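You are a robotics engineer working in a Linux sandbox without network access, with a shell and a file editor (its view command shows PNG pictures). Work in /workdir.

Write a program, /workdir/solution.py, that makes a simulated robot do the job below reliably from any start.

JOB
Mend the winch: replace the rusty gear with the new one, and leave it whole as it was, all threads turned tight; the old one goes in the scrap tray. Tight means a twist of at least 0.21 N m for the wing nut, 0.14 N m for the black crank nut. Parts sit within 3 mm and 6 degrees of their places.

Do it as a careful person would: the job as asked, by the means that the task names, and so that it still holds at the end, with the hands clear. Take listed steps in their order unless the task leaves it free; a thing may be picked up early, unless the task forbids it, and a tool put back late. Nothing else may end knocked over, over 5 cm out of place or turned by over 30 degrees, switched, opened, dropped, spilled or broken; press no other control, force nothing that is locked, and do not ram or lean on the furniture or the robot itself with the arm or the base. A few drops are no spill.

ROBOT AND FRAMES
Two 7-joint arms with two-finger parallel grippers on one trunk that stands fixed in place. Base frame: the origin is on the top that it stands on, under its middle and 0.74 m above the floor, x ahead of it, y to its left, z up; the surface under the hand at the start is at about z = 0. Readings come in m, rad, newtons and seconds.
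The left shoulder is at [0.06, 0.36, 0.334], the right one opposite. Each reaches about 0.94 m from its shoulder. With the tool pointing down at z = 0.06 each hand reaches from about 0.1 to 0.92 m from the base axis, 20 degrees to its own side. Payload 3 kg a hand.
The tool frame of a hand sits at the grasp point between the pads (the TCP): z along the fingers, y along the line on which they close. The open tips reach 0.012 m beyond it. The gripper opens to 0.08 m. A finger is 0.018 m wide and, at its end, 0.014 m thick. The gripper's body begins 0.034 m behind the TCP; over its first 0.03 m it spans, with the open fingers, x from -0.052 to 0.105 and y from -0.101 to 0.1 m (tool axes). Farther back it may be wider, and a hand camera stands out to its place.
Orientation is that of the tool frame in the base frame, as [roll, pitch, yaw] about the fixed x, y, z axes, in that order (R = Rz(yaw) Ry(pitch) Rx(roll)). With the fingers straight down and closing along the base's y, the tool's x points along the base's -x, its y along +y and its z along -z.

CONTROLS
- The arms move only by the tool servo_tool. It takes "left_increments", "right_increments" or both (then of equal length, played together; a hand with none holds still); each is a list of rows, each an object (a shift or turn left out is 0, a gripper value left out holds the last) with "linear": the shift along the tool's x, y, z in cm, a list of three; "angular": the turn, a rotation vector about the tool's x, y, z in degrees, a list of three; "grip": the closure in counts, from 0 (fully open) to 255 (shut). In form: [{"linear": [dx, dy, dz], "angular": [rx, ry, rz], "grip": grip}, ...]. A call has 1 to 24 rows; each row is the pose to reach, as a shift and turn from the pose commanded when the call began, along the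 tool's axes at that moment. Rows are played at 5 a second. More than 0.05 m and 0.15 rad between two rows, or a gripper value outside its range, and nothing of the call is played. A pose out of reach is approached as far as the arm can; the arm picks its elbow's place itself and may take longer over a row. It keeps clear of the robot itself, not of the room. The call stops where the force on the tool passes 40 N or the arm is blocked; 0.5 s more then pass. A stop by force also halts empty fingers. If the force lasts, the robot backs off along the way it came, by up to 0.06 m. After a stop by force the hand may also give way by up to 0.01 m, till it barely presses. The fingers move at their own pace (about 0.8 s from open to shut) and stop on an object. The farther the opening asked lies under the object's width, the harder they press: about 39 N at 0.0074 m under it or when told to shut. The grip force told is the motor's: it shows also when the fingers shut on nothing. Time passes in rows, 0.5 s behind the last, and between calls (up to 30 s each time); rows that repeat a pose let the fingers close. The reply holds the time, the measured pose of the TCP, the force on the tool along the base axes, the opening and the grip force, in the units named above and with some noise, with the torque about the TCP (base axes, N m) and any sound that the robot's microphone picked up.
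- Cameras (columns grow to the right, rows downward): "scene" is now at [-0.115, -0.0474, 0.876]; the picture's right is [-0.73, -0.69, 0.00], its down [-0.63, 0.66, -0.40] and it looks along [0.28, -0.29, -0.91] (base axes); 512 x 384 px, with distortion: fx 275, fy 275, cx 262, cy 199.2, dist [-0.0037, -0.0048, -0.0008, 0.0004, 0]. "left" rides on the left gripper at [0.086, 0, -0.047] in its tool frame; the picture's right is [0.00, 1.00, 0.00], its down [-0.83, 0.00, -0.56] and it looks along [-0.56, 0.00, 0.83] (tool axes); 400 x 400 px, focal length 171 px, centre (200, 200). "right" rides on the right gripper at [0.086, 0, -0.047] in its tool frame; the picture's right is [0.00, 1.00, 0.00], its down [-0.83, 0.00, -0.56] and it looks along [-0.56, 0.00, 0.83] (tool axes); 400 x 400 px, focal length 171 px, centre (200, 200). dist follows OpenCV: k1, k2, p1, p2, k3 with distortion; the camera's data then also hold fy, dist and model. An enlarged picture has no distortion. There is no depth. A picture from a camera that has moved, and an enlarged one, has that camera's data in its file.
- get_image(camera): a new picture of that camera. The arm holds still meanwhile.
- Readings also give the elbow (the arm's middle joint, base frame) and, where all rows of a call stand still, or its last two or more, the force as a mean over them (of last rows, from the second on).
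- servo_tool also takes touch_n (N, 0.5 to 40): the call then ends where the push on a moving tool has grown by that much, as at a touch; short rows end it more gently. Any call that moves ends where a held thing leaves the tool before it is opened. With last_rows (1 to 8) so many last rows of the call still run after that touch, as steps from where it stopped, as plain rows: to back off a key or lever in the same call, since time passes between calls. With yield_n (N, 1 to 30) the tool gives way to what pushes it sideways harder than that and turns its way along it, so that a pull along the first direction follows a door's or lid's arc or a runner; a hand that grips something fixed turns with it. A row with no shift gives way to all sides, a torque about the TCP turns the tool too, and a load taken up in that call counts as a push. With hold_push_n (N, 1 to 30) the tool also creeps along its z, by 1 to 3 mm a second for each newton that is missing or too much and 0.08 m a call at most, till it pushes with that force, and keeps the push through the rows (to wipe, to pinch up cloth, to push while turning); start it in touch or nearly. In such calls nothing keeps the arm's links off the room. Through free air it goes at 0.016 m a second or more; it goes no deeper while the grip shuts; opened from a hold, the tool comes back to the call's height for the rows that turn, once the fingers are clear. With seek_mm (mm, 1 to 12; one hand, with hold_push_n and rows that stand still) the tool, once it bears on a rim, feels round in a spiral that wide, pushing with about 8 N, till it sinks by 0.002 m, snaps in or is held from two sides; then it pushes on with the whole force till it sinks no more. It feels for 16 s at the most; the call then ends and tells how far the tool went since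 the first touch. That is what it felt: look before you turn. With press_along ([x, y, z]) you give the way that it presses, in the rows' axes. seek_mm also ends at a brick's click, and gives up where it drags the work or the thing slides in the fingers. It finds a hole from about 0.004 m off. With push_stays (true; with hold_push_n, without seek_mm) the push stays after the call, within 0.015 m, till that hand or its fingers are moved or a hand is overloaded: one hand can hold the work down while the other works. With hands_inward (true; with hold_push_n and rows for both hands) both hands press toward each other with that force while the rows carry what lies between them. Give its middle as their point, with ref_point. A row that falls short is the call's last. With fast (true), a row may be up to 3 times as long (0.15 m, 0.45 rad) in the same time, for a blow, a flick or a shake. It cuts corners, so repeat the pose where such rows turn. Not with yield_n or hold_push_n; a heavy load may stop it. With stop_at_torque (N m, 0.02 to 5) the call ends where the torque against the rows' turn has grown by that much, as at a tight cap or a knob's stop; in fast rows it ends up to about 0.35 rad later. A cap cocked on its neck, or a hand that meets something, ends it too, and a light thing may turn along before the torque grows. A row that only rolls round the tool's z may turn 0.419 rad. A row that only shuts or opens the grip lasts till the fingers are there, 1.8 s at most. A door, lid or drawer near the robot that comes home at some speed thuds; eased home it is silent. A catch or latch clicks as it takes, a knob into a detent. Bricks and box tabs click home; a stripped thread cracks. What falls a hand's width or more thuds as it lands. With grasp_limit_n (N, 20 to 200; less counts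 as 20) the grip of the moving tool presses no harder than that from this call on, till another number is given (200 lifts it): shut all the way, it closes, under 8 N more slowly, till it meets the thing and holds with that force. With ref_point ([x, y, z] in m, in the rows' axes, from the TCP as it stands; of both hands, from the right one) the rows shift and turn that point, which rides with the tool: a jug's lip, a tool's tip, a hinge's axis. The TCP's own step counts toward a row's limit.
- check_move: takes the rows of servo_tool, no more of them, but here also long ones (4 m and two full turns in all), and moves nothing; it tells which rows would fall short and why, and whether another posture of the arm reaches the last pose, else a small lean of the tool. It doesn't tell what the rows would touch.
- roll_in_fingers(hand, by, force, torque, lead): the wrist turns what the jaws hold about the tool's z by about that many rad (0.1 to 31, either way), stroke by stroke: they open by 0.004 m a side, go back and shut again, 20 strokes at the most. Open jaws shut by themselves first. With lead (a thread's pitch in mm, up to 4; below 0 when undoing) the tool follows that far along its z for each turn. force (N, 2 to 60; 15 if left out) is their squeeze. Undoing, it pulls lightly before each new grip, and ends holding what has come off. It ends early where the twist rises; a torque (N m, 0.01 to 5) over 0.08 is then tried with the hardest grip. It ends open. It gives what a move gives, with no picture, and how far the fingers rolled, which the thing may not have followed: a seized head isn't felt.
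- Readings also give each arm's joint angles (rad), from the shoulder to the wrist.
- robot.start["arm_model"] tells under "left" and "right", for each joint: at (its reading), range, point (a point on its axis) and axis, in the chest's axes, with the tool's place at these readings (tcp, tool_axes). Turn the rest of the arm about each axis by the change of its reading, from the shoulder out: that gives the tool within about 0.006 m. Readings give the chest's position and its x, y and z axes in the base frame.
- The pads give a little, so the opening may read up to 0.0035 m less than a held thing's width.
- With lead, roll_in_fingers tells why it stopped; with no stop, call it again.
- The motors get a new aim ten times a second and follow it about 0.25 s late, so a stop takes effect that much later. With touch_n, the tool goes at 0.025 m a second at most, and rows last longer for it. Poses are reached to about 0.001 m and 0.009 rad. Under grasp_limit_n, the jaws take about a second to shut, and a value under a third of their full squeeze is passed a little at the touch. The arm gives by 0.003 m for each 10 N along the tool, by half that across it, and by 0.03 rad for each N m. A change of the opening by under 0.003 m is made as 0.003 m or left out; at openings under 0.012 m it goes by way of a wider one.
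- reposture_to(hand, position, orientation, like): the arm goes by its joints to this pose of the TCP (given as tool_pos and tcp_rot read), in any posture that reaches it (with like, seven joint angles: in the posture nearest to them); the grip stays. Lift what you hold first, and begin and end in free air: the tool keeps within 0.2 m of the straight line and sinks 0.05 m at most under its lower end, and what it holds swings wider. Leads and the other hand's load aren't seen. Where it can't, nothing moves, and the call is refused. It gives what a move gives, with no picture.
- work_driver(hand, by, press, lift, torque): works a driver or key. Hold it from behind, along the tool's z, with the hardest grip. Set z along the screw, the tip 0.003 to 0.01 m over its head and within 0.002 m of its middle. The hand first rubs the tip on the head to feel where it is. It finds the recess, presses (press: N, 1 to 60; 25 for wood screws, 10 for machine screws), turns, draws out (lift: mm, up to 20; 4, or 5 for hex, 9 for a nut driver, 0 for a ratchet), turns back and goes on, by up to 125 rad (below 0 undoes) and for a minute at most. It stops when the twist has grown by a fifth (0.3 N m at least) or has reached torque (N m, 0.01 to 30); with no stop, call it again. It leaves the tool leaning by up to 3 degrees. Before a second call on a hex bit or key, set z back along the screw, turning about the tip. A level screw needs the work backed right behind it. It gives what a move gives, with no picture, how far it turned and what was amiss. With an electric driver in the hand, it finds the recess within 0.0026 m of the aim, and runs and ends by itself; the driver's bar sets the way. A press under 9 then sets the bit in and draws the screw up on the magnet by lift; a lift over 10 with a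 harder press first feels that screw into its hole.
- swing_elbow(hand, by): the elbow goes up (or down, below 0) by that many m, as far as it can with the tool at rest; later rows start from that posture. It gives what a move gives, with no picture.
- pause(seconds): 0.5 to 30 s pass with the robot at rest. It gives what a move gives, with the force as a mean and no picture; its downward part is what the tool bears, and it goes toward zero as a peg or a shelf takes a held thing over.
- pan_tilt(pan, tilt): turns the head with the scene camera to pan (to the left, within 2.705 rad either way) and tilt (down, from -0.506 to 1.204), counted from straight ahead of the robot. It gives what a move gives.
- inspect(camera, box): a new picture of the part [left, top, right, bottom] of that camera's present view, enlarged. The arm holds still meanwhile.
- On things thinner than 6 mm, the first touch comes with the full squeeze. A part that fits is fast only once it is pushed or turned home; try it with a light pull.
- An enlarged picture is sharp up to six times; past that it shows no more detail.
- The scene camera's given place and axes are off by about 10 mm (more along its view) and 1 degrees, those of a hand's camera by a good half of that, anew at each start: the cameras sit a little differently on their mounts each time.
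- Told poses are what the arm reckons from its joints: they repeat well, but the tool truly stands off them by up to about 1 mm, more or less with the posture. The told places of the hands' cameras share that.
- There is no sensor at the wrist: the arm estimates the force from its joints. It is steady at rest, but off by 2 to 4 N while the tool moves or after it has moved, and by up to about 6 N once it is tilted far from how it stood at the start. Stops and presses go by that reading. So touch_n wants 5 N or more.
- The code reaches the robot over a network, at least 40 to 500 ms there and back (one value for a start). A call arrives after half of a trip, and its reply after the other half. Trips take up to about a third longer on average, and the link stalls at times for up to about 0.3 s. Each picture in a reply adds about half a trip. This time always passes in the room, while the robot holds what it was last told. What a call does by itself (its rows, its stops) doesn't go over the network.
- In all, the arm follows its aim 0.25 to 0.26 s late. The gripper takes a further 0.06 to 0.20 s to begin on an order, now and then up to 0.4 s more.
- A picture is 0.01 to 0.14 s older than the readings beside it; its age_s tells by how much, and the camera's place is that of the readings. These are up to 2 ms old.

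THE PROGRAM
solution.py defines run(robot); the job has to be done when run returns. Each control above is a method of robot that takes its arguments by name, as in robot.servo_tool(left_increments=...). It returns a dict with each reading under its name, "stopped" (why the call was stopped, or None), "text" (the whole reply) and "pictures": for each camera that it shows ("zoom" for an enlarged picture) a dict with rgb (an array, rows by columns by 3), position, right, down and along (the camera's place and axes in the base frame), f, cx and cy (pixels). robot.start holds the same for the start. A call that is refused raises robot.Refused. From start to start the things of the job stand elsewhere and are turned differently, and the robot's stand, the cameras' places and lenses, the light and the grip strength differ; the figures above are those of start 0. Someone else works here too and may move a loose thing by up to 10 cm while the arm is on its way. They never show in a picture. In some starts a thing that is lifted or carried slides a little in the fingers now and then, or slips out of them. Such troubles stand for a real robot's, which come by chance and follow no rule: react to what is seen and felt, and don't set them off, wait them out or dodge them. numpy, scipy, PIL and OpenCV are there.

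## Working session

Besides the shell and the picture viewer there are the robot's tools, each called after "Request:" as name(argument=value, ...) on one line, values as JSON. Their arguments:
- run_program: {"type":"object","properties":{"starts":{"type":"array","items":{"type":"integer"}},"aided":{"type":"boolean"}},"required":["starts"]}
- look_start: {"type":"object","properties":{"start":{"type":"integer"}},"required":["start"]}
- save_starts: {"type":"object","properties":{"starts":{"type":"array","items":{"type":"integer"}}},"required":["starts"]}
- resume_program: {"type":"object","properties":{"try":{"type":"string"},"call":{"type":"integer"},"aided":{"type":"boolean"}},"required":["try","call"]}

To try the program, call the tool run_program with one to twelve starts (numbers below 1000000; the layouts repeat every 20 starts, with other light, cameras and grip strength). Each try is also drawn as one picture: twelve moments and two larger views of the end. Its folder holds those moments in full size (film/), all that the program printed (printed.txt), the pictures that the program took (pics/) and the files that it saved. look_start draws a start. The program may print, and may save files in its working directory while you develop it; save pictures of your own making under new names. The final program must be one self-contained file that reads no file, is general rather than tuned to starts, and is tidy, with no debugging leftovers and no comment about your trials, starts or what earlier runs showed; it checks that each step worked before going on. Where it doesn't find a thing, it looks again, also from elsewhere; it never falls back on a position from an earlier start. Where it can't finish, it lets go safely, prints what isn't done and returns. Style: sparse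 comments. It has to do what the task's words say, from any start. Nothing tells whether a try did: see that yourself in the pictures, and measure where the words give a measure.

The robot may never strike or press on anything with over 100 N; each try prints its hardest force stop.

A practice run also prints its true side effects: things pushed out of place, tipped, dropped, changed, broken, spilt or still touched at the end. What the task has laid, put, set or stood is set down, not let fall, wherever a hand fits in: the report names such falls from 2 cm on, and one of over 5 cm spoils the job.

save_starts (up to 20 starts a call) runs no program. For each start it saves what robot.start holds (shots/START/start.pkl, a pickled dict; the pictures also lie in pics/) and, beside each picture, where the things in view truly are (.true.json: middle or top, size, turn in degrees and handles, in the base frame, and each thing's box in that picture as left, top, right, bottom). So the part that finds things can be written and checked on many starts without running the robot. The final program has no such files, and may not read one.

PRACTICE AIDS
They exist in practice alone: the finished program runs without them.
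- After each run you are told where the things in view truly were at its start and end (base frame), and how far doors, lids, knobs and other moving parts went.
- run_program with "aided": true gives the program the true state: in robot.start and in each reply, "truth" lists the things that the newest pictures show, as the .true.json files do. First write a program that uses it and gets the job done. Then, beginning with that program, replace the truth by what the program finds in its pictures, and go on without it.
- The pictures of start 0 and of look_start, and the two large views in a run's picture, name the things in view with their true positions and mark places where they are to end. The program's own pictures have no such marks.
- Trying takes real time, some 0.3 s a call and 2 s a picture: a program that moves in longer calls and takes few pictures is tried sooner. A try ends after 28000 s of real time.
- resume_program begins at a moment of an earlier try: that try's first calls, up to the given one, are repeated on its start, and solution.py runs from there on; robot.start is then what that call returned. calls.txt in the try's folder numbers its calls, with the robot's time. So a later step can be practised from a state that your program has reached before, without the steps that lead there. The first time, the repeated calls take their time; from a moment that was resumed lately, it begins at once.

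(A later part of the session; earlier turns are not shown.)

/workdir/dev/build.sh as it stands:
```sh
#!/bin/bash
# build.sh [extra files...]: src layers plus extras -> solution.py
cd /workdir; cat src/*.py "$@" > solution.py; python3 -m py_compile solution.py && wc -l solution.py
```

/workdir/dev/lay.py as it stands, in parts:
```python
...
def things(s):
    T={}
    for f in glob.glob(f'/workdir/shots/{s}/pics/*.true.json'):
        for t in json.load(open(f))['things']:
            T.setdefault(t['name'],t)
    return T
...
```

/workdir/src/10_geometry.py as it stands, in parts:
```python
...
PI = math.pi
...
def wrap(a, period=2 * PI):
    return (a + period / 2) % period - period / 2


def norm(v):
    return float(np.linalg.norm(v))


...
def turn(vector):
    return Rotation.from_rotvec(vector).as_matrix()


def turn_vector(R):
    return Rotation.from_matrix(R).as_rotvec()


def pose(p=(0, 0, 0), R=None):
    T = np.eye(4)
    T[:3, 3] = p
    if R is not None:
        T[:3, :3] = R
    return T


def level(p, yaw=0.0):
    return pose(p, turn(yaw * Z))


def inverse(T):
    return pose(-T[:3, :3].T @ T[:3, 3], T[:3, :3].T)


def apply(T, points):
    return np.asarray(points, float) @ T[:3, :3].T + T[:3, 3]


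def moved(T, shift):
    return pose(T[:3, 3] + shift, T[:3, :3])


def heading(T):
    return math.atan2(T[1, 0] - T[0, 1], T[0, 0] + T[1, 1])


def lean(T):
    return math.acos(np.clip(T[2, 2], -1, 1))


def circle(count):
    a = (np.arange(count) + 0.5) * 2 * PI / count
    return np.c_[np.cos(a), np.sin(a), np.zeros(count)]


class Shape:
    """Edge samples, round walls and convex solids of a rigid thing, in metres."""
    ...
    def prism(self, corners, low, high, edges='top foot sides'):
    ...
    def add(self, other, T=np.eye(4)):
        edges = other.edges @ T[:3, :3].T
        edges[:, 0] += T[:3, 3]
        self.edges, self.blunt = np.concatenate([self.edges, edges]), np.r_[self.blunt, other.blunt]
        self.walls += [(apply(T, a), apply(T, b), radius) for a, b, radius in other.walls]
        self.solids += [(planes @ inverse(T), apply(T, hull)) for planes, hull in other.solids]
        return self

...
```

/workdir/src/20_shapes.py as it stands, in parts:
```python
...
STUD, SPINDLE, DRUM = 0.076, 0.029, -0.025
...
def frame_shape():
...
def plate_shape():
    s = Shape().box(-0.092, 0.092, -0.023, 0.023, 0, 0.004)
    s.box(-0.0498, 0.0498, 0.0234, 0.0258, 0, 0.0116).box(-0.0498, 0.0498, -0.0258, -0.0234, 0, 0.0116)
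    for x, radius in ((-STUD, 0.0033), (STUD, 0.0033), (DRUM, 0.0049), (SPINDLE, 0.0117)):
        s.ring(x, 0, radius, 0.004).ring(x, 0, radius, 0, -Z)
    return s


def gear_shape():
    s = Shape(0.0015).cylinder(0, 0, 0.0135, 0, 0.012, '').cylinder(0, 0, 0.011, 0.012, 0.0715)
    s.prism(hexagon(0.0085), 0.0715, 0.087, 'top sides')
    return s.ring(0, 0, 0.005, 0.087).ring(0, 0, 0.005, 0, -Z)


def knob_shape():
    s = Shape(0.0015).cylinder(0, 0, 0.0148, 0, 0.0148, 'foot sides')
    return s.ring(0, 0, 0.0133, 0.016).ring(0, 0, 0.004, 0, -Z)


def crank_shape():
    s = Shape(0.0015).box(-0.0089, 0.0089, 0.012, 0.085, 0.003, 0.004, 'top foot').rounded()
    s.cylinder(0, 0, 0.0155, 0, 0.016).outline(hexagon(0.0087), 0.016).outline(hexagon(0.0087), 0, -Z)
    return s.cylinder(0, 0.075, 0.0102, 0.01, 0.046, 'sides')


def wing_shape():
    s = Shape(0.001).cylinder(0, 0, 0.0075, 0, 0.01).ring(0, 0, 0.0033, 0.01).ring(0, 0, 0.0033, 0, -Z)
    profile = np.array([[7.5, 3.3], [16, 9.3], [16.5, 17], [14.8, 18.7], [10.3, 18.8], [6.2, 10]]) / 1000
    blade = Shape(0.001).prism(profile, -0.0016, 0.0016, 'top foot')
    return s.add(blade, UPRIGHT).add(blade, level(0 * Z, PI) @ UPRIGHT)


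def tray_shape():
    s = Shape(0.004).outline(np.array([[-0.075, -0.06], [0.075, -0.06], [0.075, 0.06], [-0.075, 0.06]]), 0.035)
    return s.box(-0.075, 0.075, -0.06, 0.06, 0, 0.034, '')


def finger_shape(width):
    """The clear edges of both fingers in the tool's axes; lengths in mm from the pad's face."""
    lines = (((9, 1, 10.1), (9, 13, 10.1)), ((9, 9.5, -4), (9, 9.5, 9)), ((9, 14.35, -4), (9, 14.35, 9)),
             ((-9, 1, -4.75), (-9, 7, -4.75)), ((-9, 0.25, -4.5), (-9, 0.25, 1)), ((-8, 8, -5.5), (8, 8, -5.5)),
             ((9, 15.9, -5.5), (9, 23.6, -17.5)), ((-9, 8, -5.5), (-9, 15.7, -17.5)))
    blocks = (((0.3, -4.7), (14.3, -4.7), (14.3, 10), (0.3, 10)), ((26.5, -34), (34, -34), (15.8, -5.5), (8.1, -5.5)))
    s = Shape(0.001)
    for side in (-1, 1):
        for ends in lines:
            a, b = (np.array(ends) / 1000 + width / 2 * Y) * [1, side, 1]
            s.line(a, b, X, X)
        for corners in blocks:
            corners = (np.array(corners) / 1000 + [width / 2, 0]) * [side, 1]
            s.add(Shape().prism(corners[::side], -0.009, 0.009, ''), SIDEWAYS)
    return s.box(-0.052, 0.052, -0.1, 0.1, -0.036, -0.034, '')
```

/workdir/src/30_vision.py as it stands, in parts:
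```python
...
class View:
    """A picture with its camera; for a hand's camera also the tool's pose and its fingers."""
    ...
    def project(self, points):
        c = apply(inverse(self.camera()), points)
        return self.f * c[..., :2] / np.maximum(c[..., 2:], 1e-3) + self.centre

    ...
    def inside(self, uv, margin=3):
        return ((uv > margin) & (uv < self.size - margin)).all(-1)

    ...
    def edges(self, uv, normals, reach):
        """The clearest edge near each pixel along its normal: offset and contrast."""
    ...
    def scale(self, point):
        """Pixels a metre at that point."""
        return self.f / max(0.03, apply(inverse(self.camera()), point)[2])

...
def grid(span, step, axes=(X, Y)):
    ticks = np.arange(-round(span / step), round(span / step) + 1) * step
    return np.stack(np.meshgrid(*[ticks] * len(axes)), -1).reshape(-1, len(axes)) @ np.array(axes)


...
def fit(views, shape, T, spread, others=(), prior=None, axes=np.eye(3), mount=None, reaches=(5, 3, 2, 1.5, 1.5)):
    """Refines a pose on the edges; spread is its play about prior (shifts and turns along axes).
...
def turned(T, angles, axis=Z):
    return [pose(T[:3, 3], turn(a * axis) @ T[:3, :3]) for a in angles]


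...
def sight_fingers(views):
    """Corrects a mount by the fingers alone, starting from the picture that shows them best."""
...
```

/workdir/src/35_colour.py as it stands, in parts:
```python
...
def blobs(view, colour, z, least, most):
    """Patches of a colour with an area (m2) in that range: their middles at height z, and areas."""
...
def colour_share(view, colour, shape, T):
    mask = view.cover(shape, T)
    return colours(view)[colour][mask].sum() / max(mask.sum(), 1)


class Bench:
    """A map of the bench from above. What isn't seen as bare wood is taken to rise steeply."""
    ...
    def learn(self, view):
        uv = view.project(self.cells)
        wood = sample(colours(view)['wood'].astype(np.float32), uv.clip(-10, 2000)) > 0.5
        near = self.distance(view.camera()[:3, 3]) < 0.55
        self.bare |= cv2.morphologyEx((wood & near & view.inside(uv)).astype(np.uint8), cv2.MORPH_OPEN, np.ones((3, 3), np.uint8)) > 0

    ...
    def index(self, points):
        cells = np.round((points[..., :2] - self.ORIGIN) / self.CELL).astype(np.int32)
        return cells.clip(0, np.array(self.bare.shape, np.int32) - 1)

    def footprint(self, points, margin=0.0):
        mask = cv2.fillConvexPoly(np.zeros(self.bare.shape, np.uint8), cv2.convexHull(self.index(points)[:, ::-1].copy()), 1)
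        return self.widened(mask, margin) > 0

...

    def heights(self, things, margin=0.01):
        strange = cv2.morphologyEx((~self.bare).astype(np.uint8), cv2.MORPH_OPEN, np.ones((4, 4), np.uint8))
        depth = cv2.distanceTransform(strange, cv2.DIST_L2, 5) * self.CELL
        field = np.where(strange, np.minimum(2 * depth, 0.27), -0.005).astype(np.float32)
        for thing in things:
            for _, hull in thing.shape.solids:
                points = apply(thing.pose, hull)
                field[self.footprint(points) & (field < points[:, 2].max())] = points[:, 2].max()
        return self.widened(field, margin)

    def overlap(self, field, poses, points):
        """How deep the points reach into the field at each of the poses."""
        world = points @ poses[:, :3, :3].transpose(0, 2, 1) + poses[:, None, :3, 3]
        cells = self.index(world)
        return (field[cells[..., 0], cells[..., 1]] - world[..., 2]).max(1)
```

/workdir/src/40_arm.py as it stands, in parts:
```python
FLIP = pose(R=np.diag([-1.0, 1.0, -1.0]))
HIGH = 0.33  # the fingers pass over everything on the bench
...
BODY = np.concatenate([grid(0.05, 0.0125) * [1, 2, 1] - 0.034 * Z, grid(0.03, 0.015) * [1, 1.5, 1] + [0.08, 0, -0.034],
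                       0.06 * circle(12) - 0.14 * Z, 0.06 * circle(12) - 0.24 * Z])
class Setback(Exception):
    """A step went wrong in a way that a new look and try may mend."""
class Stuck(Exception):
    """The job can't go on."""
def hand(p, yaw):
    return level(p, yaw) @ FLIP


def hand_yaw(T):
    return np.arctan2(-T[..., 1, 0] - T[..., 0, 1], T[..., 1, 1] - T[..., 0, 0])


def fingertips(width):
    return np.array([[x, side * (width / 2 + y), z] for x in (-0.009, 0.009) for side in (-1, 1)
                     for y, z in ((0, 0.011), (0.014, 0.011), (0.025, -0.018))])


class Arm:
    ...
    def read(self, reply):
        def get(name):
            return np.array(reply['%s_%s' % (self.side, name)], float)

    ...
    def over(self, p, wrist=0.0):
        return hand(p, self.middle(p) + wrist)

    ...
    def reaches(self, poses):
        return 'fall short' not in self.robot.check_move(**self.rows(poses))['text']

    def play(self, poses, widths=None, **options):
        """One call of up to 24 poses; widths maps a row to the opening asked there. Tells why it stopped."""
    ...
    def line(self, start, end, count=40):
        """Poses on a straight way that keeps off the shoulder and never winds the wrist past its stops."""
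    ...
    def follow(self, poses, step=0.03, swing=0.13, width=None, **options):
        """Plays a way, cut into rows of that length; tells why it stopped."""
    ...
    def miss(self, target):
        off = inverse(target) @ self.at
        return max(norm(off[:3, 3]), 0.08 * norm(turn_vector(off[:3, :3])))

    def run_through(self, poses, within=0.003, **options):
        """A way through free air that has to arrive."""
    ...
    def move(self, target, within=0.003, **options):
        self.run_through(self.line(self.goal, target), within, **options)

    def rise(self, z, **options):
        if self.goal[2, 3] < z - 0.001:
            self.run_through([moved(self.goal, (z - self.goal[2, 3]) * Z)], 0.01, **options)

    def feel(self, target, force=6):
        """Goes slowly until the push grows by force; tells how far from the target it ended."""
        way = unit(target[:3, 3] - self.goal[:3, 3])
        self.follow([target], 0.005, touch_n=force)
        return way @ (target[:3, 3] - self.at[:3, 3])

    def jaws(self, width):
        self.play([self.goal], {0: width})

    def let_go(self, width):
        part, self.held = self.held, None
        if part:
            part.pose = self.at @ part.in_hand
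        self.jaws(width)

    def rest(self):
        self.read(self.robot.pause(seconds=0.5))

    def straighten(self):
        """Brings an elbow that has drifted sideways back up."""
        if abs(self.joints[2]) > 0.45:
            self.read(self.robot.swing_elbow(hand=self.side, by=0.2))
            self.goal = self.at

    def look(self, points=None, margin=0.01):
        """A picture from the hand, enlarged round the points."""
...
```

```bash
cd /workdir; python3 - <<'E'
s=open('src/20_shapes.py').read()
old=s[s.index('def tray_shape'):s.index('def finger_shape')]
s=s.replace(old,'''def tray_shape():
    rim = np.array([[-0.075, -0.06], [0.075, -0.06], [0.075, 0.06], [-0.075, 0.06]])
    return Shape(0.004).prism(rim, 0, 0.035).outline(rim, 0.035)


''')
open('src/20_shapes.py','w').write(s)

s=open('src/35_colour.py').read()
s=s.replace('''        field = np.where(strange, np.minimum(2 * depth, 0.27), -0.005).astype(np.float32)
        for thing in things:
            for _, hull in thing.shape.solids:
                points = apply(thing.pose, hull)
''','''        depth = cv2.dilate(depth, np.ones((1, 25), np.uint8))
        field = np.where(strange, np.minimum(2 * depth, 0.27), -0.005).astype(np.float32)
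        for shape, T in things:
            for _, hull in shape.solids:
                points = apply(T, hull)
''')
s=s.replace("def heights(self, things, margin=0.01):","def heights(self, things, margin):")
open('src/35_colour.py','w').write(s)
E
cat > src/50_things.py <<'E'


ON_BENCH = 0.005, 0.005, 0.0007, 0.003, 0.003, 0.2
ON_PIN = 0.0005, 0.0005, 0.002, 0.02, 0.02, 0.3
IN_HAND = 0.003, 0.0003, 0.003, 0.01, 0.1, 0.02


class Thing:
    """Something that the job needs; period is the turn after which it looks the same."""

    def __init__(self, name, shape, colour, period):
        self.name, self.shape, self.colour, self.period = name, shape, colour, period
        self.pose, self.lost = None, False

    def corners(self):
        return apply(self.pose, self.shape.corners())

    def outline(self):
        return np.concatenate([self.shape.corners(), self.shape.edges[::5, 0]])

    def turns(self, span):
        """Turns about z to try within that span, spaced to suit the thing's size."""
        step = 0.003 / np.linalg.norm(self.shape.corners()[:, :2], axis=1).max()
        return grid(min(span, self.period / 2), step, ([1],))[:, 0]


class Part(Thing):
    """A thing that the fingers take: at grip, with the hand at one of the yaws (degrees)."""

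    def __init__(self, name, shape, colour, period, seat, grip, yaws, width, opening):
        super().__init__(name, shape, colour, period)
        self.seat, self.grip, self.yaws = pose(seat), np.array(grip), np.radians(yaws)
        self.width, self.least_width, self.opening = width, max(0.001, width - 0.005), opening
        self.in_hand = None

    def holds(self, tilts=(0,)):
        return [hand(self.grip, yaw) @ pose(R=turn(tilt * Y)) for tilt in tilts for yaw in self.yaws]


class Nut(Part):
    """A threaded part; the fingers have to rise by hop to turn back over it."""

    def __init__(self, *part, pitch, tight, hop):
        super().__init__(*part)
        self.pitch, self.tight, self.hop = pitch, tight, hop
        self.undone = 0.0  # rad from its tight place


def gear(name, colour):
    return Part(name, gear_shape(), colour, PI / 3, (SPINDLE, 0, 0.012), (0, 0, 0.085), range(30, 360, 60), 0.017, 0.035)


def wing_nut(x):
    return Nut('wing nut', wing_shape(), 'steel', PI, (x, 0, 0.058), (0, 0, 0.0235), (0, 180), 0.0026, 0.014,
               pitch=0.001, tight=0.21, hop=0.0095)


def black_nut():
    return Nut('black nut', knob_shape(), 'black', 0, (SPINDLE, 0, 0.1), (0, 0, 0.0135), range(0, 360, 15), 0.0285, 0.04,
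               pitch=0.00125, tight=0.14, hop=0)


def crank():
    return Part('crank', crank_shape(), 'steel', 2 * PI, (SPINDLE, 0, 0.084), (0, 0, 0.0175), range(0, 181, 45), 0.029, 0.045)


def cover_plate():
    return Part('cover plate', plate_shape(), 'blue', 2 * PI, (0, 0, 0.054), (-0.03, 0, 0.015), (0, 180), 0.0517, 0.07)


class Winch(Part):
    """The frame with the parts that are on it. Whole, it is held by the cover plate, leaning away from the crank."""

    def __init__(self, parts):
        super().__init__('winch', frame_shape(), 'blue', 2 * PI, (0, 0, 0), (0, 0, 0), (), 0.05, 0.07)
        self.frame, self.fitted, self.least_width = self.shape, {}, 0.04
        for part in parts:
            self.take(part, part.seat)

    def take(self, part, seat):
        self.fitted[part] = seat
        self.rebuild()

    def give_up(self, part):
        del self.fitted[part]
        self.rebuild()

    def rebuild(self):
        self.shape = Shape().add(self.frame)
        for part, seat in self.fitted.items():
            self.shape.add(part.shape, seat)

    def holds(self, tilts=None):
        return [pose([x, 0, z], turn(tilt * Y)) @ hand(0 * Z, yaw)
                for x, z, tilt, yaw in ((-0.04, 0.068, -0.2, 0), (-0.04, 0.068, -0.35, PI), (0.083, 0.059, 0.5, PI), (0.083, 0.059, 0.6, 0))]
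E
cat > src/60_eyes.py <<'E'


class Eyes:
    """Keeps track of where the things are."""

    def __init__(self, robot):
        self.robot, self.bench = robot, Bench()
        self.arms = [Arm(robot, side) for side in ('right', 'left')]
        self.old, self.new = gear('rusty gear', 'rust'), gear('new gear', 'gold')
        self.plate, self.crank, self.knob = cover_plate(), crank(), black_nut()
        self.wings = [wing_nut(-STUD), wing_nut(STUD)]
        self.stack = [self.plate, *self.wings, self.crank, self.knob]
        self.winch = Winch([self.old] + self.stack)
        self.tray = Thing('scrap tray', tray_shape(), 'red', PI)

    def where(self, thing):
        return self.winch.pose @ self.winch.fitted[thing] if thing in self.winch.fitted else thing.pose

    def loose(self, *apart):
        held = [arm.held for arm in self.arms]
        return [thing for thing in [self.winch, self.tray, self.old, self.new] + self.stack
                if thing.pose is not None and thing not in [*self.winch.fitted, *held, *apart]]

    def heights(self, *apart, margin=0.015):
        return self.bench.heights([(thing.shape, thing.pose) for thing in self.loose(*apart)], margin)

    def spot(self, views, thing, areas, span, step):
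        """Looks for a thing on the bench at each patch of its colour."""
        z = thing.shape.corners()[:, 2].max() / 2.5
        tried, best = [], 0.2
        for p, _ in sorted((blob for view in views for blob in blobs(view, thing.colour, z, *areas)), key=lambda blob: -blob[1]):
            near = sorted((view for view in views if view.inside(view.project(p), 10)), key=lambda view: -view.scale(p))[:3]
            if near and all(norm(p - other) > span for other in tried):
                tried.append(p)
                poses = turned(level(p - z * Z), np.arange(0, thing.period, 0.1))
                T, quality = match(near, thing.shape, poses, grid(span, step), step, ON_BENCH)
                share = np.mean([colour_share(view, thing.colour, thing.shape, T) for view in near])
                if quality * min(share, 0.5) > best and quality > 0.4:
                    thing.pose, thing.lost, best = T, False, quality * min(share, 0.5)

    def survey(self):
        """Looks along the bench with both hands, maps it, and finds the winch, the new gear and the tray."""
        for arm in self.arms:
            arm.rise(HIGH)
            arm.move(arm.home, 0.01)
        views = []
        for arm in self.arms:
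            own = []
            for station, yaw in ((arm.home, -1.0), (arm.station(0.36, 0.8), PI / 2)):
                arm.move(hand(station[:3, 3], arm.sign * yaw), 0.01)
                own.append(arm.look())
            sight_fingers(own + [View(self.robot.start['pictures'][arm.side], arm.mount, self.robot.start[arm.side + '_width'])])
            for view in own:
                self.bench.learn(view)
            for outward in (0.5, 0.8):
                station = arm.station(0.35, -outward)
                if self.bench.bare[self.bench.distance(station[:3, 3] - 0.13 * arm.sign * Y) < 0.05].mean() > 0.8:
                    arm.home = station
            arm.move(hand(arm.home[:3, 3], arm.sign * 1.3), 0.01)
            views += own + [arm.look()]
            self.bench.learn(views[-1])
            arm.move(arm.home, 0.01)
            arm.straighten()
        self.spot(views, self.winch, (0.004, 0.03), 0.06, 0.005)
        self.spot(views, self.new, (0.0004, 0.004), 0.02, 0.002)
        self.spot(views, self.tray, (0.005, 0.03), 0.04, 0.004)
        for thing in (self.winch, self.new, self.tray):
            if thing.pose is None:
                raise Stuck('the %s is nowhere to be seen' % thing.name)
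            self.bench.bare |= self.bench.footprint(thing.corners(), 0.02)

    def trace(self, arm, view, thing):
        """Refines the pose of a thing on the bench."""
        others = [(other.shape, other.pose) for other in self.loose(thing)]
        if arm.held:
            others.append((arm.held.shape, arm.at @ arm.held.in_hand))
        span = 0.04 if thing is self.winch else 0.6
        T, quality = match([view], thing.shape, turned(thing.pose, thing.turns(span)), grid(0.008, 0.001), 0.001, ON_BENCH, others)
        if quality < 0.4:
            thing.lost = True
            raise Setback('the %s is not where it was' % thing.name)
        thing.pose = T

    def trace_fitted(self, view, part):
        """Refines the pose of a part on the winch."""
        seat = self.winch.fitted[part]
        self.winch.give_up(part)
        T = self.winch.pose @ seat
        T, quality = match([view], part.shape, turned(T, part.turns(PI / 2 if part.period < 4 else 0.1)), grid(0.001, 0.001, (Z,)),
                           0.001, ON_PIN, [(self.winch.shape, self.winch.pose)])
        found = inverse(self.winch.pose) @ T
        self.winch.take(part, level([*part.seat[:2, 3], found[2, 3]], heading(found)) if quality > 0.35 else seat)
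        return quality

    def trace_held(self, arm, view):
        """Refines how the held part sits in the fingers."""
        part, axes = arm.held, arm.at[:3, :3]
        others = [(other.shape, other.pose) for other in self.loose()]
        for span, tilts in ((0.002, (-0.05, 0, 0.05)), (0.01, np.linspace(-0.6, 0.6, 25))):
            poses = [arm.at @ pose(R=turn(tilt * Y)) @ part.in_hand for tilt in tilts]
            T, quality = match([view], part.shape, poses, grid(span, 0.001, axes.T[::2]), 0.001, IN_HAND, others, axes)
            if quality > 0.55:
                break
        if quality > 0.35:
            part.in_hand = inverse(arm.at) @ T
        return quality

    def sight(self, arm, thing):
        """A close look at a thing that is about to be touched."""
        fitted = thing in self.winch.fitted
        whole = self.winch if fitted else thing
        view = arm.look(whole.corners(), 0.015)
        self.trace(arm, view, whole)
        if fitted:
            self.trace_fitted(view, thing)
E
cat > src/70_hands.py <<'E'


TILTS = 0, 0.35, -0.35, 0.6, -0.6


class Hands(Eyes):
    """Moves the hands and carries things."""

    def route(self, arm, start, end, field, points):
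        """A way that stays low but clears everything; it ends over end if that isn't clear."""
        poses = arm.line(start, end)
        z = poses[:, 2, 3]
        needed = np.maximum(z + self.bench.overlap(field, poses, points) + 0.012, min(z[0], z[-1]))
        needed[[0, -1]] = np.maximum(needed[[0, -1]], z[[0, -1]])
        steps = np.linalg.norm(np.diff(poses[:, :2, 3], axis=0), axis=1) + 0.1 * abs(np.diff(arm.wrist(poses))) + 0.002
        along = np.r_[0, np.cumsum(steps)]
        poses[:, 2, 3] = (needed - abs(along[:, None] - along)).max(1)
        return poses

    def load(self, part, in_hand, width):
        """Points of the hand and of what it holds, in the tool's axes."""
        return np.concatenate([BODY, fingertips(width)] + ([apply(in_hand, part.outline())] if part else []))

    def travel(self, arm, target, width=None):
        self.make_way(arm)
        points = self.load(arm.held, arm.held and arm.held.in_hand, width or arm.width)
        poses = self.route(arm, arm.goal, target, self.heights(), points)
        arm.rise(poses[0, 2, 3])
        arm.run_through(poses, width=width)

    def make_way(self, *arms):
        """Sends the other arms to their places of rest."""
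        for arm in self.arms:
            if arm not in arms and arm.miss(arm.home) > 0.02:
                poses = self.route(arm, arm.goal, arm.home, self.heights(), self.load(None, None, arm.width))
                arm.rise(poses[0, 2, 3])
                arm.run_through(poses, 0.01)
                arm.straighten()

    def choose(self, part, places, costs, arms, tilts=(0,), apart=()):
        """The easiest arm, hold and place to carry a part to, or None."""
        source, field = self.where(part), self.heights(part, *apart)
        fitted, options = part in self.winch.fitted, []
        for hold in part.holds(tilts):
            points = self.load(part, inverse(hold), part.opening)
            start, ends = source @ hold, places @ hold
            blocked = 0 if fitted else max(0, self.bench.overlap(field, start[None], BODY)[0])
            crowded = self.bench.overlap(field, ends, points).clip(0)
            for arm in arms:
                strain = arm.strain(start) + arm.strain(ends)
                total = costs + 3 * strain + 10 * (blocked + crowded) + 0.2 * lean(hold @ FLIP)
                total += 0.02 * (abs(arm.wrist(start)) + abs(arm.wrist(ends)))
                options += [(total[k], strain[k], arm, hold, places[k]) for k in total.argsort()[:1] if blocked + crowded[k] < 0.005]
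        for _, strain, arm, hold, place in sorted(options, key=lambda option: option[0])[:25]:
            if strain < 0.005 or strain < 0.2 and self.feasible(arm, part, hold, place):
                return arm, hold, place
        return None

    def feasible(self, arm, part, hold, place):
        self.make_way(arm)
        start, end = self.where(part) @ hold, place @ hold
        first = self.route(arm, arm.goal, start, self.heights(), self.load(None, None, part.opening))
        second = self.route(arm, start, end, self.heights(part), self.load(part, inverse(hold), part.width))
        return arm.reaches([*first[::5], start, *second[::5], end, moved(end, 0.04 * Z)])

    def spots(self, part, arms):
        """Places on the bench within easy reach of these arms, and what it costs to use each."""
        cells = self.bench.cells[::4, ::4]
        source = self.where(part)[:3, 3]
        distance = np.linalg.norm(cells - source * [1, 1, 0], axis=-1)
        crowding = sum(arm.crowding(cells) for arm in arms)
        near_tray = np.maximum(0.21 - np.linalg.norm(cells - self.tray.pose[:3, 3], axis=-1), 0)
        free = (self.heights(part, margin=0.03)[::4, ::4] < 0) & (crowding < 0.01)
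        cost = (distance + 10 * crowding + 2 * near_tray)[free]
        best = cost.argsort()[:250]
        yaws = np.arange(12) * PI / 6 if part.period > 2 else np.arange(6) * PI / 18
        return np.array([level(p, yaw) for p in cells[free][best] for yaw in yaws]), np.repeat(cost[best], len(yaws))

    def nearest_hold(self, part, hold, wanted):
        """The same hold on a part that was seen anew, turned by the part's symmetry toward the wanted pose."""
        T = self.where(part) @ hold
        off = hand_yaw(wanted) - hand_yaw(T)
        return level(0 * Z, off - (wrap(off, part.period) if part.period else 0)) @ hold

    def grasp(self, arm, part, hold):
        """Takes a part in the fingers after a look at it; gives the hold that it used."""
        wanted = self.where(part) @ hold
        self.travel(arm, moved(wanted, 0.03 * Z), part.opening)
        arm.straighten()
        self.sight(arm, part)
        hold = self.nearest_hold(part, hold, wanted)
        target = self.where(part) @ hold
        arm.move(moved(target, (arm.goal[2, 3] - target[2, 3]) * Z), 0.001)
        if arm.feel(target, 8) > 0.002:
            raise Setback('the fingers came down on something beside the %s' % part.name)
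        arm.jaws(0)
        if not part.least_width < arm.width < part.width + 0.004:
            raise Setback('the fingers missed the %s' % part.name)
        part.in_hand = inverse(arm.at) @ self.where(part)
        part.in_hand[1, 3] = inverse(hold)[1, 3]
        return hold

    def lift(self, arm, part):
        """Draws a grasped part straight up until it is clear."""
        arm.held = part
        if part in self.winch.fitted:
            self.winch.give_up(part)
        depth = self.bench.overlap(self.heights(margin=0.01), arm.goal[None], apply(part.in_hand, part.outline()))[0]
        if arm.feel(moved(arm.goal, (max(depth, 0) + 0.012) * Z), 12) > 0.005:
            raise Setback('the %s is stuck' % part.name)

    def set_down(self, arm, place):
        part = arm.held
        self.travel(arm, moved(place, 0.012 * Z) @ inverse(part.in_hand))
        self.trace_held(arm, arm.look(apply(arm.at @ part.in_hand, part.shape.corners())))
        target = place @ inverse(part.in_hand)
        arm.move(moved(target, (arm.goal @ part.in_hand - place)[2, 3] * Z))
        arm.move(moved(target, 0.01 * Z))
        if arm.feel(moved(target, -0.005 * Z)) > 0.012:
            raise Setback('the %s met something before it stood' % part.name)
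        self.release(arm, part)

    def release(self, arm, part):
        arm.let_go(part.opening)
        arm.rise(arm.goal[2, 3] + 0.03)

    def carry(self, part, plan):
        arm, hold, place = plan
        wanted = place @ hold
        hold = self.grasp(arm, part, hold)
        self.lift(arm, part)
        self.set_down(arm, wanted @ inverse(hold))

    def park(self, part, arms, users, tilts=(0,)):
        """Carries a part with one of the arms to a free place that the users reach."""
        plan = self.choose(part, *self.spots(part, users), arms, tilts)
        if not plan:
            raise Stuck('there is no way to put the %s aside' % part.name)
        self.carry(part, plan)
E
cat > src/80_job.py <<'E'


class Job(Hands):
    def __init__(self, robot):
        super().__init__(robot)
        self.arm = None  # the arm that works on the winch
        self.origin = None  # where the winch stood, while it stands elsewhere

    def slide_winch(self, places, costs):
        """Slides the whole winch over the bench to the cheapest of the places that has a clear way."""
        winch, field = self.winch, self.heights(self.winch)
        foot, start = winch.outline()[::6], winch.pose
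        places, costs = places[costs.argsort()[:60]], np.sort(costs)[:60]
        clear = [self.bench.overlap(field, self.sweep(start, place), foot).max() <= max(0.002, self.bench.overlap(field, start[None], foot)[0])
                 for place in places]
        plan = any(clear) and self.choose(winch, places[clear], costs[clear], self.arms)
        if not plan:
            raise Stuck('the winch cannot be moved to where it is needed')
        arm, hold, place = plan
        hold = self.grasp(arm, winch, hold)
        if self.origin is None:
            self.origin = winch.pose
        arm.held = winch
        arm.follow(self.sweep(winch.pose, place) @ hold, 0.01, 0.05)
        arm.goal = arm.at
        self.release(arm, winch)
        self.sight(arm, winch)
        if norm((winch.pose - place)[:2, 3]) > 0.015:
            raise Setback('the winch did not follow the hand')

    def sweep(self, start, end):
        angle = wrap(heading(end) - heading(start))
        return np.array([pose(start[:3, 3] + t * (end - start)[:3, 3], turn(t * angle * Z) @ start[:3, :3]) for t in np.linspace(0, 1, 9)])

    def make_room(self):
        """Chooses the arm for the work; a winch that stands too near the robot is slid clear of it."""
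        now = self.winch.pose
        pins = np.array([[-STUD, 0, 0], [STUD, 0, 0], [SPINDLE, 0, 0]])
        swept = np.concatenate([pin + 0.11 * circle(16) + 0.105 * Z for pin in pins])

        def awkward(arm, places):
            crowding = arm.crowding(pins @ places[:, :3, :3].transpose(0, 2, 1) + places[:, None, :3, 3]).max(1)
            return crowding + self.bench.overlap(self.heights(self.winch, margin=0.005), places, swept).clip(0)

        def errands(arm):
            return sum(0.01 * (arm.crowding(thing.pose[:3, 3]) > 0.01) for thing in (self.new, self.tray))

        self.arm = min(self.arms, key=lambda arm: awkward(arm, now[None])[0] + errands(arm))
        if awkward(self.arm, now[None])[0] > 0.015:
            shifts = grid(0.25, 0.0125)
            places = np.array([moved(T, shift) for T in turned(now, (0, -0.35, 0.35)) for shift in shifts])
            costs = np.min([20 * awkward(arm, places) + errands(arm) for arm in self.arms], 0)
            costs += np.tile(np.linalg.norm(shifts, axis=1), 3) + np.repeat([0, 0.04, 0.04], len(shifts))
            costs += 20 * self.bench.overlap(self.heights(self.winch, margin=0.025), places, self.winch.outline()[::6]).clip(0)
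            self.slide_winch(places, costs)
            self.arm = min(self.arms, key=lambda arm: awkward(arm, self.winch.pose[None])[0] + errands(arm))

    def put_back(self):
        if self.origin is not None:
            self.slide_winch(self.origin[None], np.zeros(1))
            self.origin = None

    def calibrate(self):
        """Fits the camera's mount and the winch to two close pictures."""
        arm, winch, views = self.arm, self.winch, []
        for wrist in (-0.9, 0.9):
            self.travel(arm, arm.over(winch.pose[:3, 3] + 0.16 * Z, wrist), 0.04)
            views.append(arm.look(np.r_[winch.corners(), apply(arm.at, fingertips(arm.width))]))
        self.trace(arm, views[-1], winch)
        winch.pose = fit(views, winch.shape, winch.pose, ON_BENCH, mount=arm.mount)
        for part in [self.crank] + self.wings:
            self.trace_fitted(views[-1], part)
        self.crank.seat = level(self.crank.seat[:3, 3], heading(winch.fitted[self.crank]))

    def on_axis(self, nut, height, wrist):
        """The tool's pose on a nut that stands that high over its seat."""
        T = self.winch.pose @ nut.seat @ hand(nut.grip + height * Z, 0)
        return T @ level(0 * Z, self.arm.wrist(T) - wrist)

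    def spiral(self, nut, start, angle, swing=0.4):
        """Poses that turn the hand about the nut's axis and follow its thread."""
        axis, count = self.winch.pose @ nut.seat, max(1, math.ceil(abs(angle) / swing))
        return [axis @ level(a * nut.pitch / (2 * PI) * Z, a) @ inverse(axis) @ start for a in np.arange(1, count + 1) / count * angle]

    def comes_off(self, nut, poses):
        """Ends a stroke with a light pull, and tells whether the nut came along."""
        arm = self.arm
        arm.play(poses + [moved(poses[-1], 0.0025 * Z)] * 2)
        if arm.width < nut.least_width:
            raise Setback('the fingers lost the %s' % nut.name)
        return arm.at[2, 3] - poses[-1][2, 3] > 0.0013 and arm.feel(moved(poses[-1], 0.008 * Z), 7) < 0.002

    def regrip(self, nut, height, wrist):
        """Lets the nut go, turns back by half a turn and takes it again."""
        arm, target = self.arm, self.on_axis(nut, height, wrist)
        start = moved(arm.goal, (target - arm.goal)[2, 3] * Z)
        angle = wrist - arm.wrist(start)
        back = [moved(target, nut.hop * Z) @ level(0 * Z, a) for a in np.linspace(angle, 0, 9)]
        stopped = arm.play([start, start] + back + [target] * 3, {1: nut.opening, 13: 0})
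        if stopped or not nut.least_width < arm.width < nut.width + 0.004:
            raise Setback('the fingers missed the %s' % nut.name)

    def unscrew(self, nut):
        arm = self.arm
        T = self.where(nut)
        hold = min(nut.holds(), key=lambda hold: abs(arm.wrist(T @ hold) + (0.2 if nut.period else PI / 2)))
        hold = self.grasp(arm, nut, hold)
        arm.goal = arm.at
        arm.move(self.where(nut) @ hold, 0.002)
        height = self.winch.fitted[nut][2, 3] - nut.seat[2, 3]
        for _ in range(24):
            angle = PI / 2 - arm.wrist(arm.goal)
            poses = self.spiral(nut, arm.goal, angle, 0.4 if nut.undone else 0.14)
            if self.comes_off(nut, poses[:22]):
                return
            nut.undone += angle
            height += angle * nut.pitch / (2 * PI)
            self.winch.take(nut, inverse(self.winch.pose) @ poses[-1] @ inverse(hold))
            self.regrip(nut, height, -PI / 2)
        raise Stuck('the %s does not come off' % nut.name)

    def take_off(self, part):
        arm = self.arm
        if isinstance(part, Nut):
            self.unscrew(part)
            part.in_hand = inverse(hand(part.grip, 0))
            hold = inverse(part.in_hand)
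            part.pose = arm.at @ part.in_hand
            self.lift(arm, part)
            part.holds, holds = (lambda tilts: [hold]), part.holds
            places, costs = self.spots(part, [arm])
            plan = self.choose(part, np.array([T for place in places for T in turned(place, np.arange(6) * PI / 3)]), np.repeat(costs, 6), [arm])
            del part.holds
            self.set_down(arm, plan[2])
        else:
            self.park(part, [arm], [arm])

    def scrap(self):
        """Takes the rusty gear to the tray, by way of the bench if one hand can't do it."""
        old, tray = self.old, self.tray
        shifts = grid(0.03, 0.015) * [1.5, 1, 1]
        places = np.array([tray.pose @ level(shift + 0.004 * Z, yaw) for shift in shifts for yaw in np.arange(12) * PI / 6])
        costs = np.repeat(np.linalg.norm(shifts, axis=1), 12)
        if old in self.winch.fitted:
            plan = self.choose(old, places, costs, [self.arm], apart=[tray])
            if not plan:
                self.park(old, [self.arm], self.arms)
        if old not in self.winch.fitted:
            plan = self.choose(old, places, costs, self.arms, TILTS, [tray])
        if not plan:
            raise Stuck('no hand reaches the scrap tray')
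        self.carry(old, plan)

    def align(self, part, seat, height):
        """Brings the held part over its seat, by pictures that show both."""
        arm, winch = self.arm, self.winch
        for _ in range(3):
            view = arm.look(np.r_[apply(arm.at @ part.in_hand, part.shape.corners()), winch.corners()])
            self.trace_held(arm, view)
            self.trace(arm, view, winch)
            target = winch.pose @ moved(seat, height * Z) @ inverse(part.in_hand)
            near = arm.miss(target) < 0.002
            arm.goal = arm.at
            arm.move(target, 0.0003)
            if near:
                return

    def fetch(self, part, seats):
        """Picks a part up and carries it over the first of these seats that suits the wrist."""
        arm = self.arm
        places = np.array([self.winch.pose @ seat for seat in seats])
        plan = self.choose(part, places, np.zeros(len(places)), [arm], apart=[self.winch])
        if not plan:
            self.park(part, self.arms, self.arms, TILTS)
            plan = self.choose(part, places, np.zeros(len(places)), [arm], apart=[self.winch])
        _, hold, place = plan
        wanted = place @ hold
        hold = self.grasp(arm, part, hold)
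        self.lift(arm, part)
        self.travel(arm, wanted)
        arm.straighten()
        return inverse(self.winch.pose) @ wanted @ inverse(hold)

    def put_on(self, part):
        arm, winch = self.arm, self.winch
        yaw = heading(self.crank.seat) if part in (self.crank, self.new) else 0
        seat = level(part.seat[:3, 3], yaw)
        seat = self.fetch(part, turned(seat, np.arange(0, 6, part.period)))
        self.align(part, seat, (arm.goal @ part.in_hand)[2, 3] - (winch.pose @ seat)[2, 3] - 0.006)
        short = arm.feel(winch.pose @ moved(seat, -0.004 * Z) @ inverse(part.in_hand)) - 0.004
        if short > 0.002:
            raise Stuck('the %s does not go home (%.4f)' % (part.name, short))
        self.release(arm, part)
        winch.take(part, seat)

    def screw_on(self, nut):
        arm, winch = self.arm, self.winch
        height = (nut.undone + PI / 2) * nut.pitch / (2 * PI)
        seat = inverse(winch.pose) @ self.on_axis(nut, 0, PI / 2) @ inverse(hand(nut.grip, 0))
        seat = self.fetch(nut, turned(seat, [0] if nut.period else np.arange(12) * PI / 6))
        seat = turned(seat, [PI / 2 - arm.wrist(arm.goal)])[0]
        self.travel(arm, winch.pose @ seat @ inverse(nut.in_hand))
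        self.align(nut, seat, 0.016)
        arm.feel(winch.pose @ seat @ inverse(nut.in_hand), 5)
        height = (inverse(winch.pose @ seat) @ arm.at @ nut.in_hand)[2, 3]
        start = winch.pose @ moved(seat, (height - 0.001) * Z) @ inverse(nut.in_hand)
        arm.play([start] + self.spiral(nut, start, -PI, 0.14))
        if self.comes_off(nut, [moved(arm.goal, 0.001 * Z)]):
            raise Stuck('the %s did not catch the thread' % nut.name)
        arm.held = None
        winch.take(nut, seat)
        left = nut.undone - PI
        height -= nut.pitch / 2
        for _ in range(30):
            self.regrip(nut, max(height, 0), PI / 2)
            fast = float(np.clip(left - 0.3, 0, PI))
            stopped = fast and arm.play(self.spiral(nut, arm.goal, -fast), stop_at_torque=1.4 * nut.tight)
            poses = self.spiral(nut, arm.goal, fast - PI, 0.04) if fast < PI else []
            while poses and not stopped:
                stopped, poses = arm.play(poses[:24], stop_at_torque=1.4 * nut.tight), poses[24:]
            if stopped:
                break
            left, height = left - PI, height - nut.pitch / 2
        arm.rest()
        twist = arm.twist
        arm.jaws(nut.opening)
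        arm.rest()
        print(nut.name, 'twist', twist - arm.twist)
        winch.take(nut, level(nut.seat[:3, 3], hand_yaw(arm.at) - heading(winch.pose)))
        arm.rise(arm.goal[2, 3] + 0.03)

    def steps(self):
        steps = [(self.survey,), (self.make_room,), (self.calibrate,)]
        steps += [(self.take_off, part) for part in self.stack[::-1]] + [(self.scrap,)]
        steps += [(self.screw_on if isinstance(part, Nut) else self.put_on, part) for part in [self.new] + self.stack]
        return steps + [(self.put_back,), (self.make_way,)]

    def do(self, step, *parts):
        step(*parts)


def run(robot):
    job = Job(robot)
    try:
        for step in job.steps():
            job.do(*step)
    except (Stuck, Setback) as trouble:
        print('Not done:', trouble)
E
cat > dev/log.py <<'E'


# ---- development tail: logging and checkpoints ----
import pickle as _pickle, os as _os, traceback as _tb, time as _time
np.set_printoptions(precision=2, suppress=True, linewidth=220)
RESUME = None


class _Log:
    f = None
    calls = 0
    truth = {}
    pic = 0


def log(*a):
    if _Log.f is None:
        _Log.f = open('log.txt', 'w')
    print(*a, file=_Log.f, flush=True)


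def _pp(T):
    return '[%.1f %.1f %.1f] yaw %.1f lean %.1f' % (*(T[:3, 3] * 1000), math.degrees(heading(T)), math.degrees(lean(T)))


class _Proxy:
    def __init__(self, robot):
        self._r, self.start, self.Refused = robot, robot.start, robot.Refused

    def __getattr__(self, name):
        def call(**kw):
            r = getattr(self._r, name)(**kw)
            _Log.calls += 1
            side = 'left' if 'left_increments' in kw or kw.get('hand') == 'left' or kw.get('camera') == 'left' else 'right' if name != 'pause' else _Log.side
            _Log.side = side
            opts = {k: (len(v) if k.endswith('increments') else round(v, 3) if isinstance(v, float) else v) for k, v in kw.items()}
            s = '  #%d %s %s' % (_Log.calls, name, ' '.join('%s=%s' % (k[:5], v) for k, v in opts.items()))
            if name == 'check_move':
                s += ' ' + r['text'][:160]
            elif side + '_tool_pos' in r and name not in ('inspect', 'get_image'):
                T = pose(r[side + '_tool_pos'], Rotation.from_euler('xyz', r[side + '_tcp_rot']).as_matrix())
                q = r[side + '_joint angles']
                s += ' t%.0f %s f%s tq %.2f w %.1f q3 %.2f q7 %.2f' % (r['clock'], _pp(T @ FLIP), np.array(r[side + '_ft_force']).round(0), r[side + '_wrist_torque'][2], r[side + '_width'] * 1000, q[2], q[6])
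                if r['stopped']:
                    s += ' STOP ' + r['stopped'][:110]
                s += ''.join(' | ' + l for l in r['text'].split('\n') if not l.startswith(('left', 'right', 'chest', 'head', 'clock', 'stopped', 'truth')) and l.strip())[:200]
            log(s)
            seen = {}
            for t in r.get('truth', []):
                if 'centre' in t and any(k in t['name'] for k in ('winch', 'gear', 'nut', 'tray')):
                    seen.setdefault(t['name'], []).append(t)
            for n, ts in seen.items():
                now = ' & '.join('%s y%s t%s z%s' % (t['centre'], t['yaw'], t['tilt'], t['foot_top_z'][0]) for t in ts)
                if now != _Log.truth.get(n) and (name != 'servo_tool' or r['stopped'] or _Log.every):
                    _Log.truth[n] = now
                    log('        T', n, now)
            return r
        return call


_Log.every, _Log.side = False, 'right'
_match = match


def match(views, shape, poses, *a, **k):
    t = _time.time()
    T, q = _match(views, shape, poses, *a, **k)
    log('     match n%d %s q %.2f (%.1fs)' % (len(shape.edges), _pp(T), q, _time.time() - t))
    return T, q


def _trace(cls, name):
    inner = getattr(cls, name)

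    def outer(self, *a, **k):
        log('   >', name, *[x.name if isinstance(x, Thing) else x.side if isinstance(x, Arm) else '%.4f' % x if isinstance(x, float) else '' for x in a])
        r = inner(self, *a, **k)
        if name == 'trace_held':
            h = inverse(a[0].held.in_hand) @ FLIP
            log('     hold', _pp(h), 'rv', np.degrees(turn_vector(h[:3, :3])))
        if name == 'choose':
            log('     plan', r and (r[0].side, _pp(r[1] @ FLIP), _pp(r[2])))
        return r
    setattr(cls, name, outer)


for _n in 'choose grasp lift set_down trace_held trace_fitted align slide_winch park find recover seat_home tighten'.split():
    if hasattr(Job, _n):
        _trace(Job, _n)
_do = Job.do


def _state(job):
    import copy
    robot = job.robot
    job.robot = job.arms[0].robot = job.arms[1].robot = None
    mod = __import__('sys').modules
    try:
        return _dump(job)
    finally:
        job.robot = job.arms[0].robot = job.arms[1].robot = robot


class _P(_pickle.Pickler):
    def persistent_id(self, o):
        if isinstance(o, type) and globals().get(o.__name__) is o and o.__name__ in ('Job', 'Arm', 'Mount', 'Bench', 'Shape', 'Thing', 'Part', 'Nut', 'Winch'):
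            return o.__name__


class _U(_pickle.Unpickler):
    def persistent_load(self, n):
        return globals()[n]


def _dump(o):
    import io, zlib
    b = io.BytesIO()
    _P(b).dump(o)
    return zlib.compress(b.getvalue())


def _logged_do(self, step, *parts):
    _Log.step += 1
    if _Log.step <= _Log.skip:
        return
    log('== step', _Log.step, step.__name__, *[p.name for p in parts], 'after call', _Log.calls)
    open('job%02d.bin' % _Log.step, 'wb').write(_state(self))
    return _do(self, step, *parts)


Job.do = _logged_do
_Log.step = _Log.skip = 0
_run, _init = run, Job.__init__


def _resumed_init(self, robot):
    import io, zlib
    self.__dict__.update(_U(io.BytesIO(zlib.decompress(RESUME[0]))).load().__dict__)
    self.robot = self.arms[0].robot = self.arms[1].robot = robot
    _Log.skip, _Log.calls = RESUME[1] - 1, RESUME[2]


def run(robot):
    if RESUME:
        Job.__init__ = _resumed_init
    try:
        _run(_Proxy(robot))
    except Exception:
        log(_tb.format_exc())
        print(_tb.format_exc()[-600:])
    print('steps', _Log.step)
E
dev/build.sh dev/log.py
```

```text
1480 solution.py
```

Request:
run_program(starts=[12], aided=true)

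```text
start 12: the program ran to its end; ended at 197 s after 88 calls; force stops 1, the hardest at 57 N; side effects: winch wing is still touched; picture: runs/020_start12/film.png
truly, at the start (base frame, m): winch frame middle [0.239, 0.015, 0.055], turned -75.0 degrees; new gear middle [0.397, -0.225, 0.044], turned 94.0 degrees; winch cover plate middle [0.239, 0.015, 0.06], turned -75.0 degrees; winch crank middle [0.281, -0.004, 0.106], turned -75.0 degrees; black crank nut middle [0.247, -0.013, 0.108], turned -75.0 degrees; winch scrap top [0.342, -0.468, 0.004], turned -58.0 degrees; leaflet middle [0.59, -0.085, 0.133], turned -98.0 degrees; scrap tray middle [0.342, -0.468, 0.018], turned -58.0 degrees; oil can middle [0.63, 0.28, 0.093], turned -75.0 degrees
truly, at the end (base frame, m): winch frame middle [0.238, 0.012, 0.055], turned -76.0 degrees; new gear middle [0.397, -0.225, 0.044], turned 94.0 degrees; winch cover plate middle [0.238, 0.012, 0.06], turned -76.0 degrees; winch crank middle [0.358, 0.028, 0.024], turned 110.0 degrees; wing nut middle [0.22, 0.086, 0.067], turned -76.0 degrees; wing nut middle [0.256, -0.062, 0.068], turned 12.0 degrees; black crank nut middle [0.367, -0.059, 0.008], turned 56.0 degrees; rusty gear middle [0.245, -0.017, 0.056], turned 25.0 degrees; winch scrap top [0.342, -0.468, 0.004], turned -58.0 degrees; leaflet middle [0.59, -0.085, 0.133], turned -98.0 degrees; oil can middle [0.63, 0.28, 0.093], turned -75.0 degrees; scrap tray middle [0.342, -0.468, 0.018], turned -58.0 degrees
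Not done: the fingers missed the wing nut
steps 6
```

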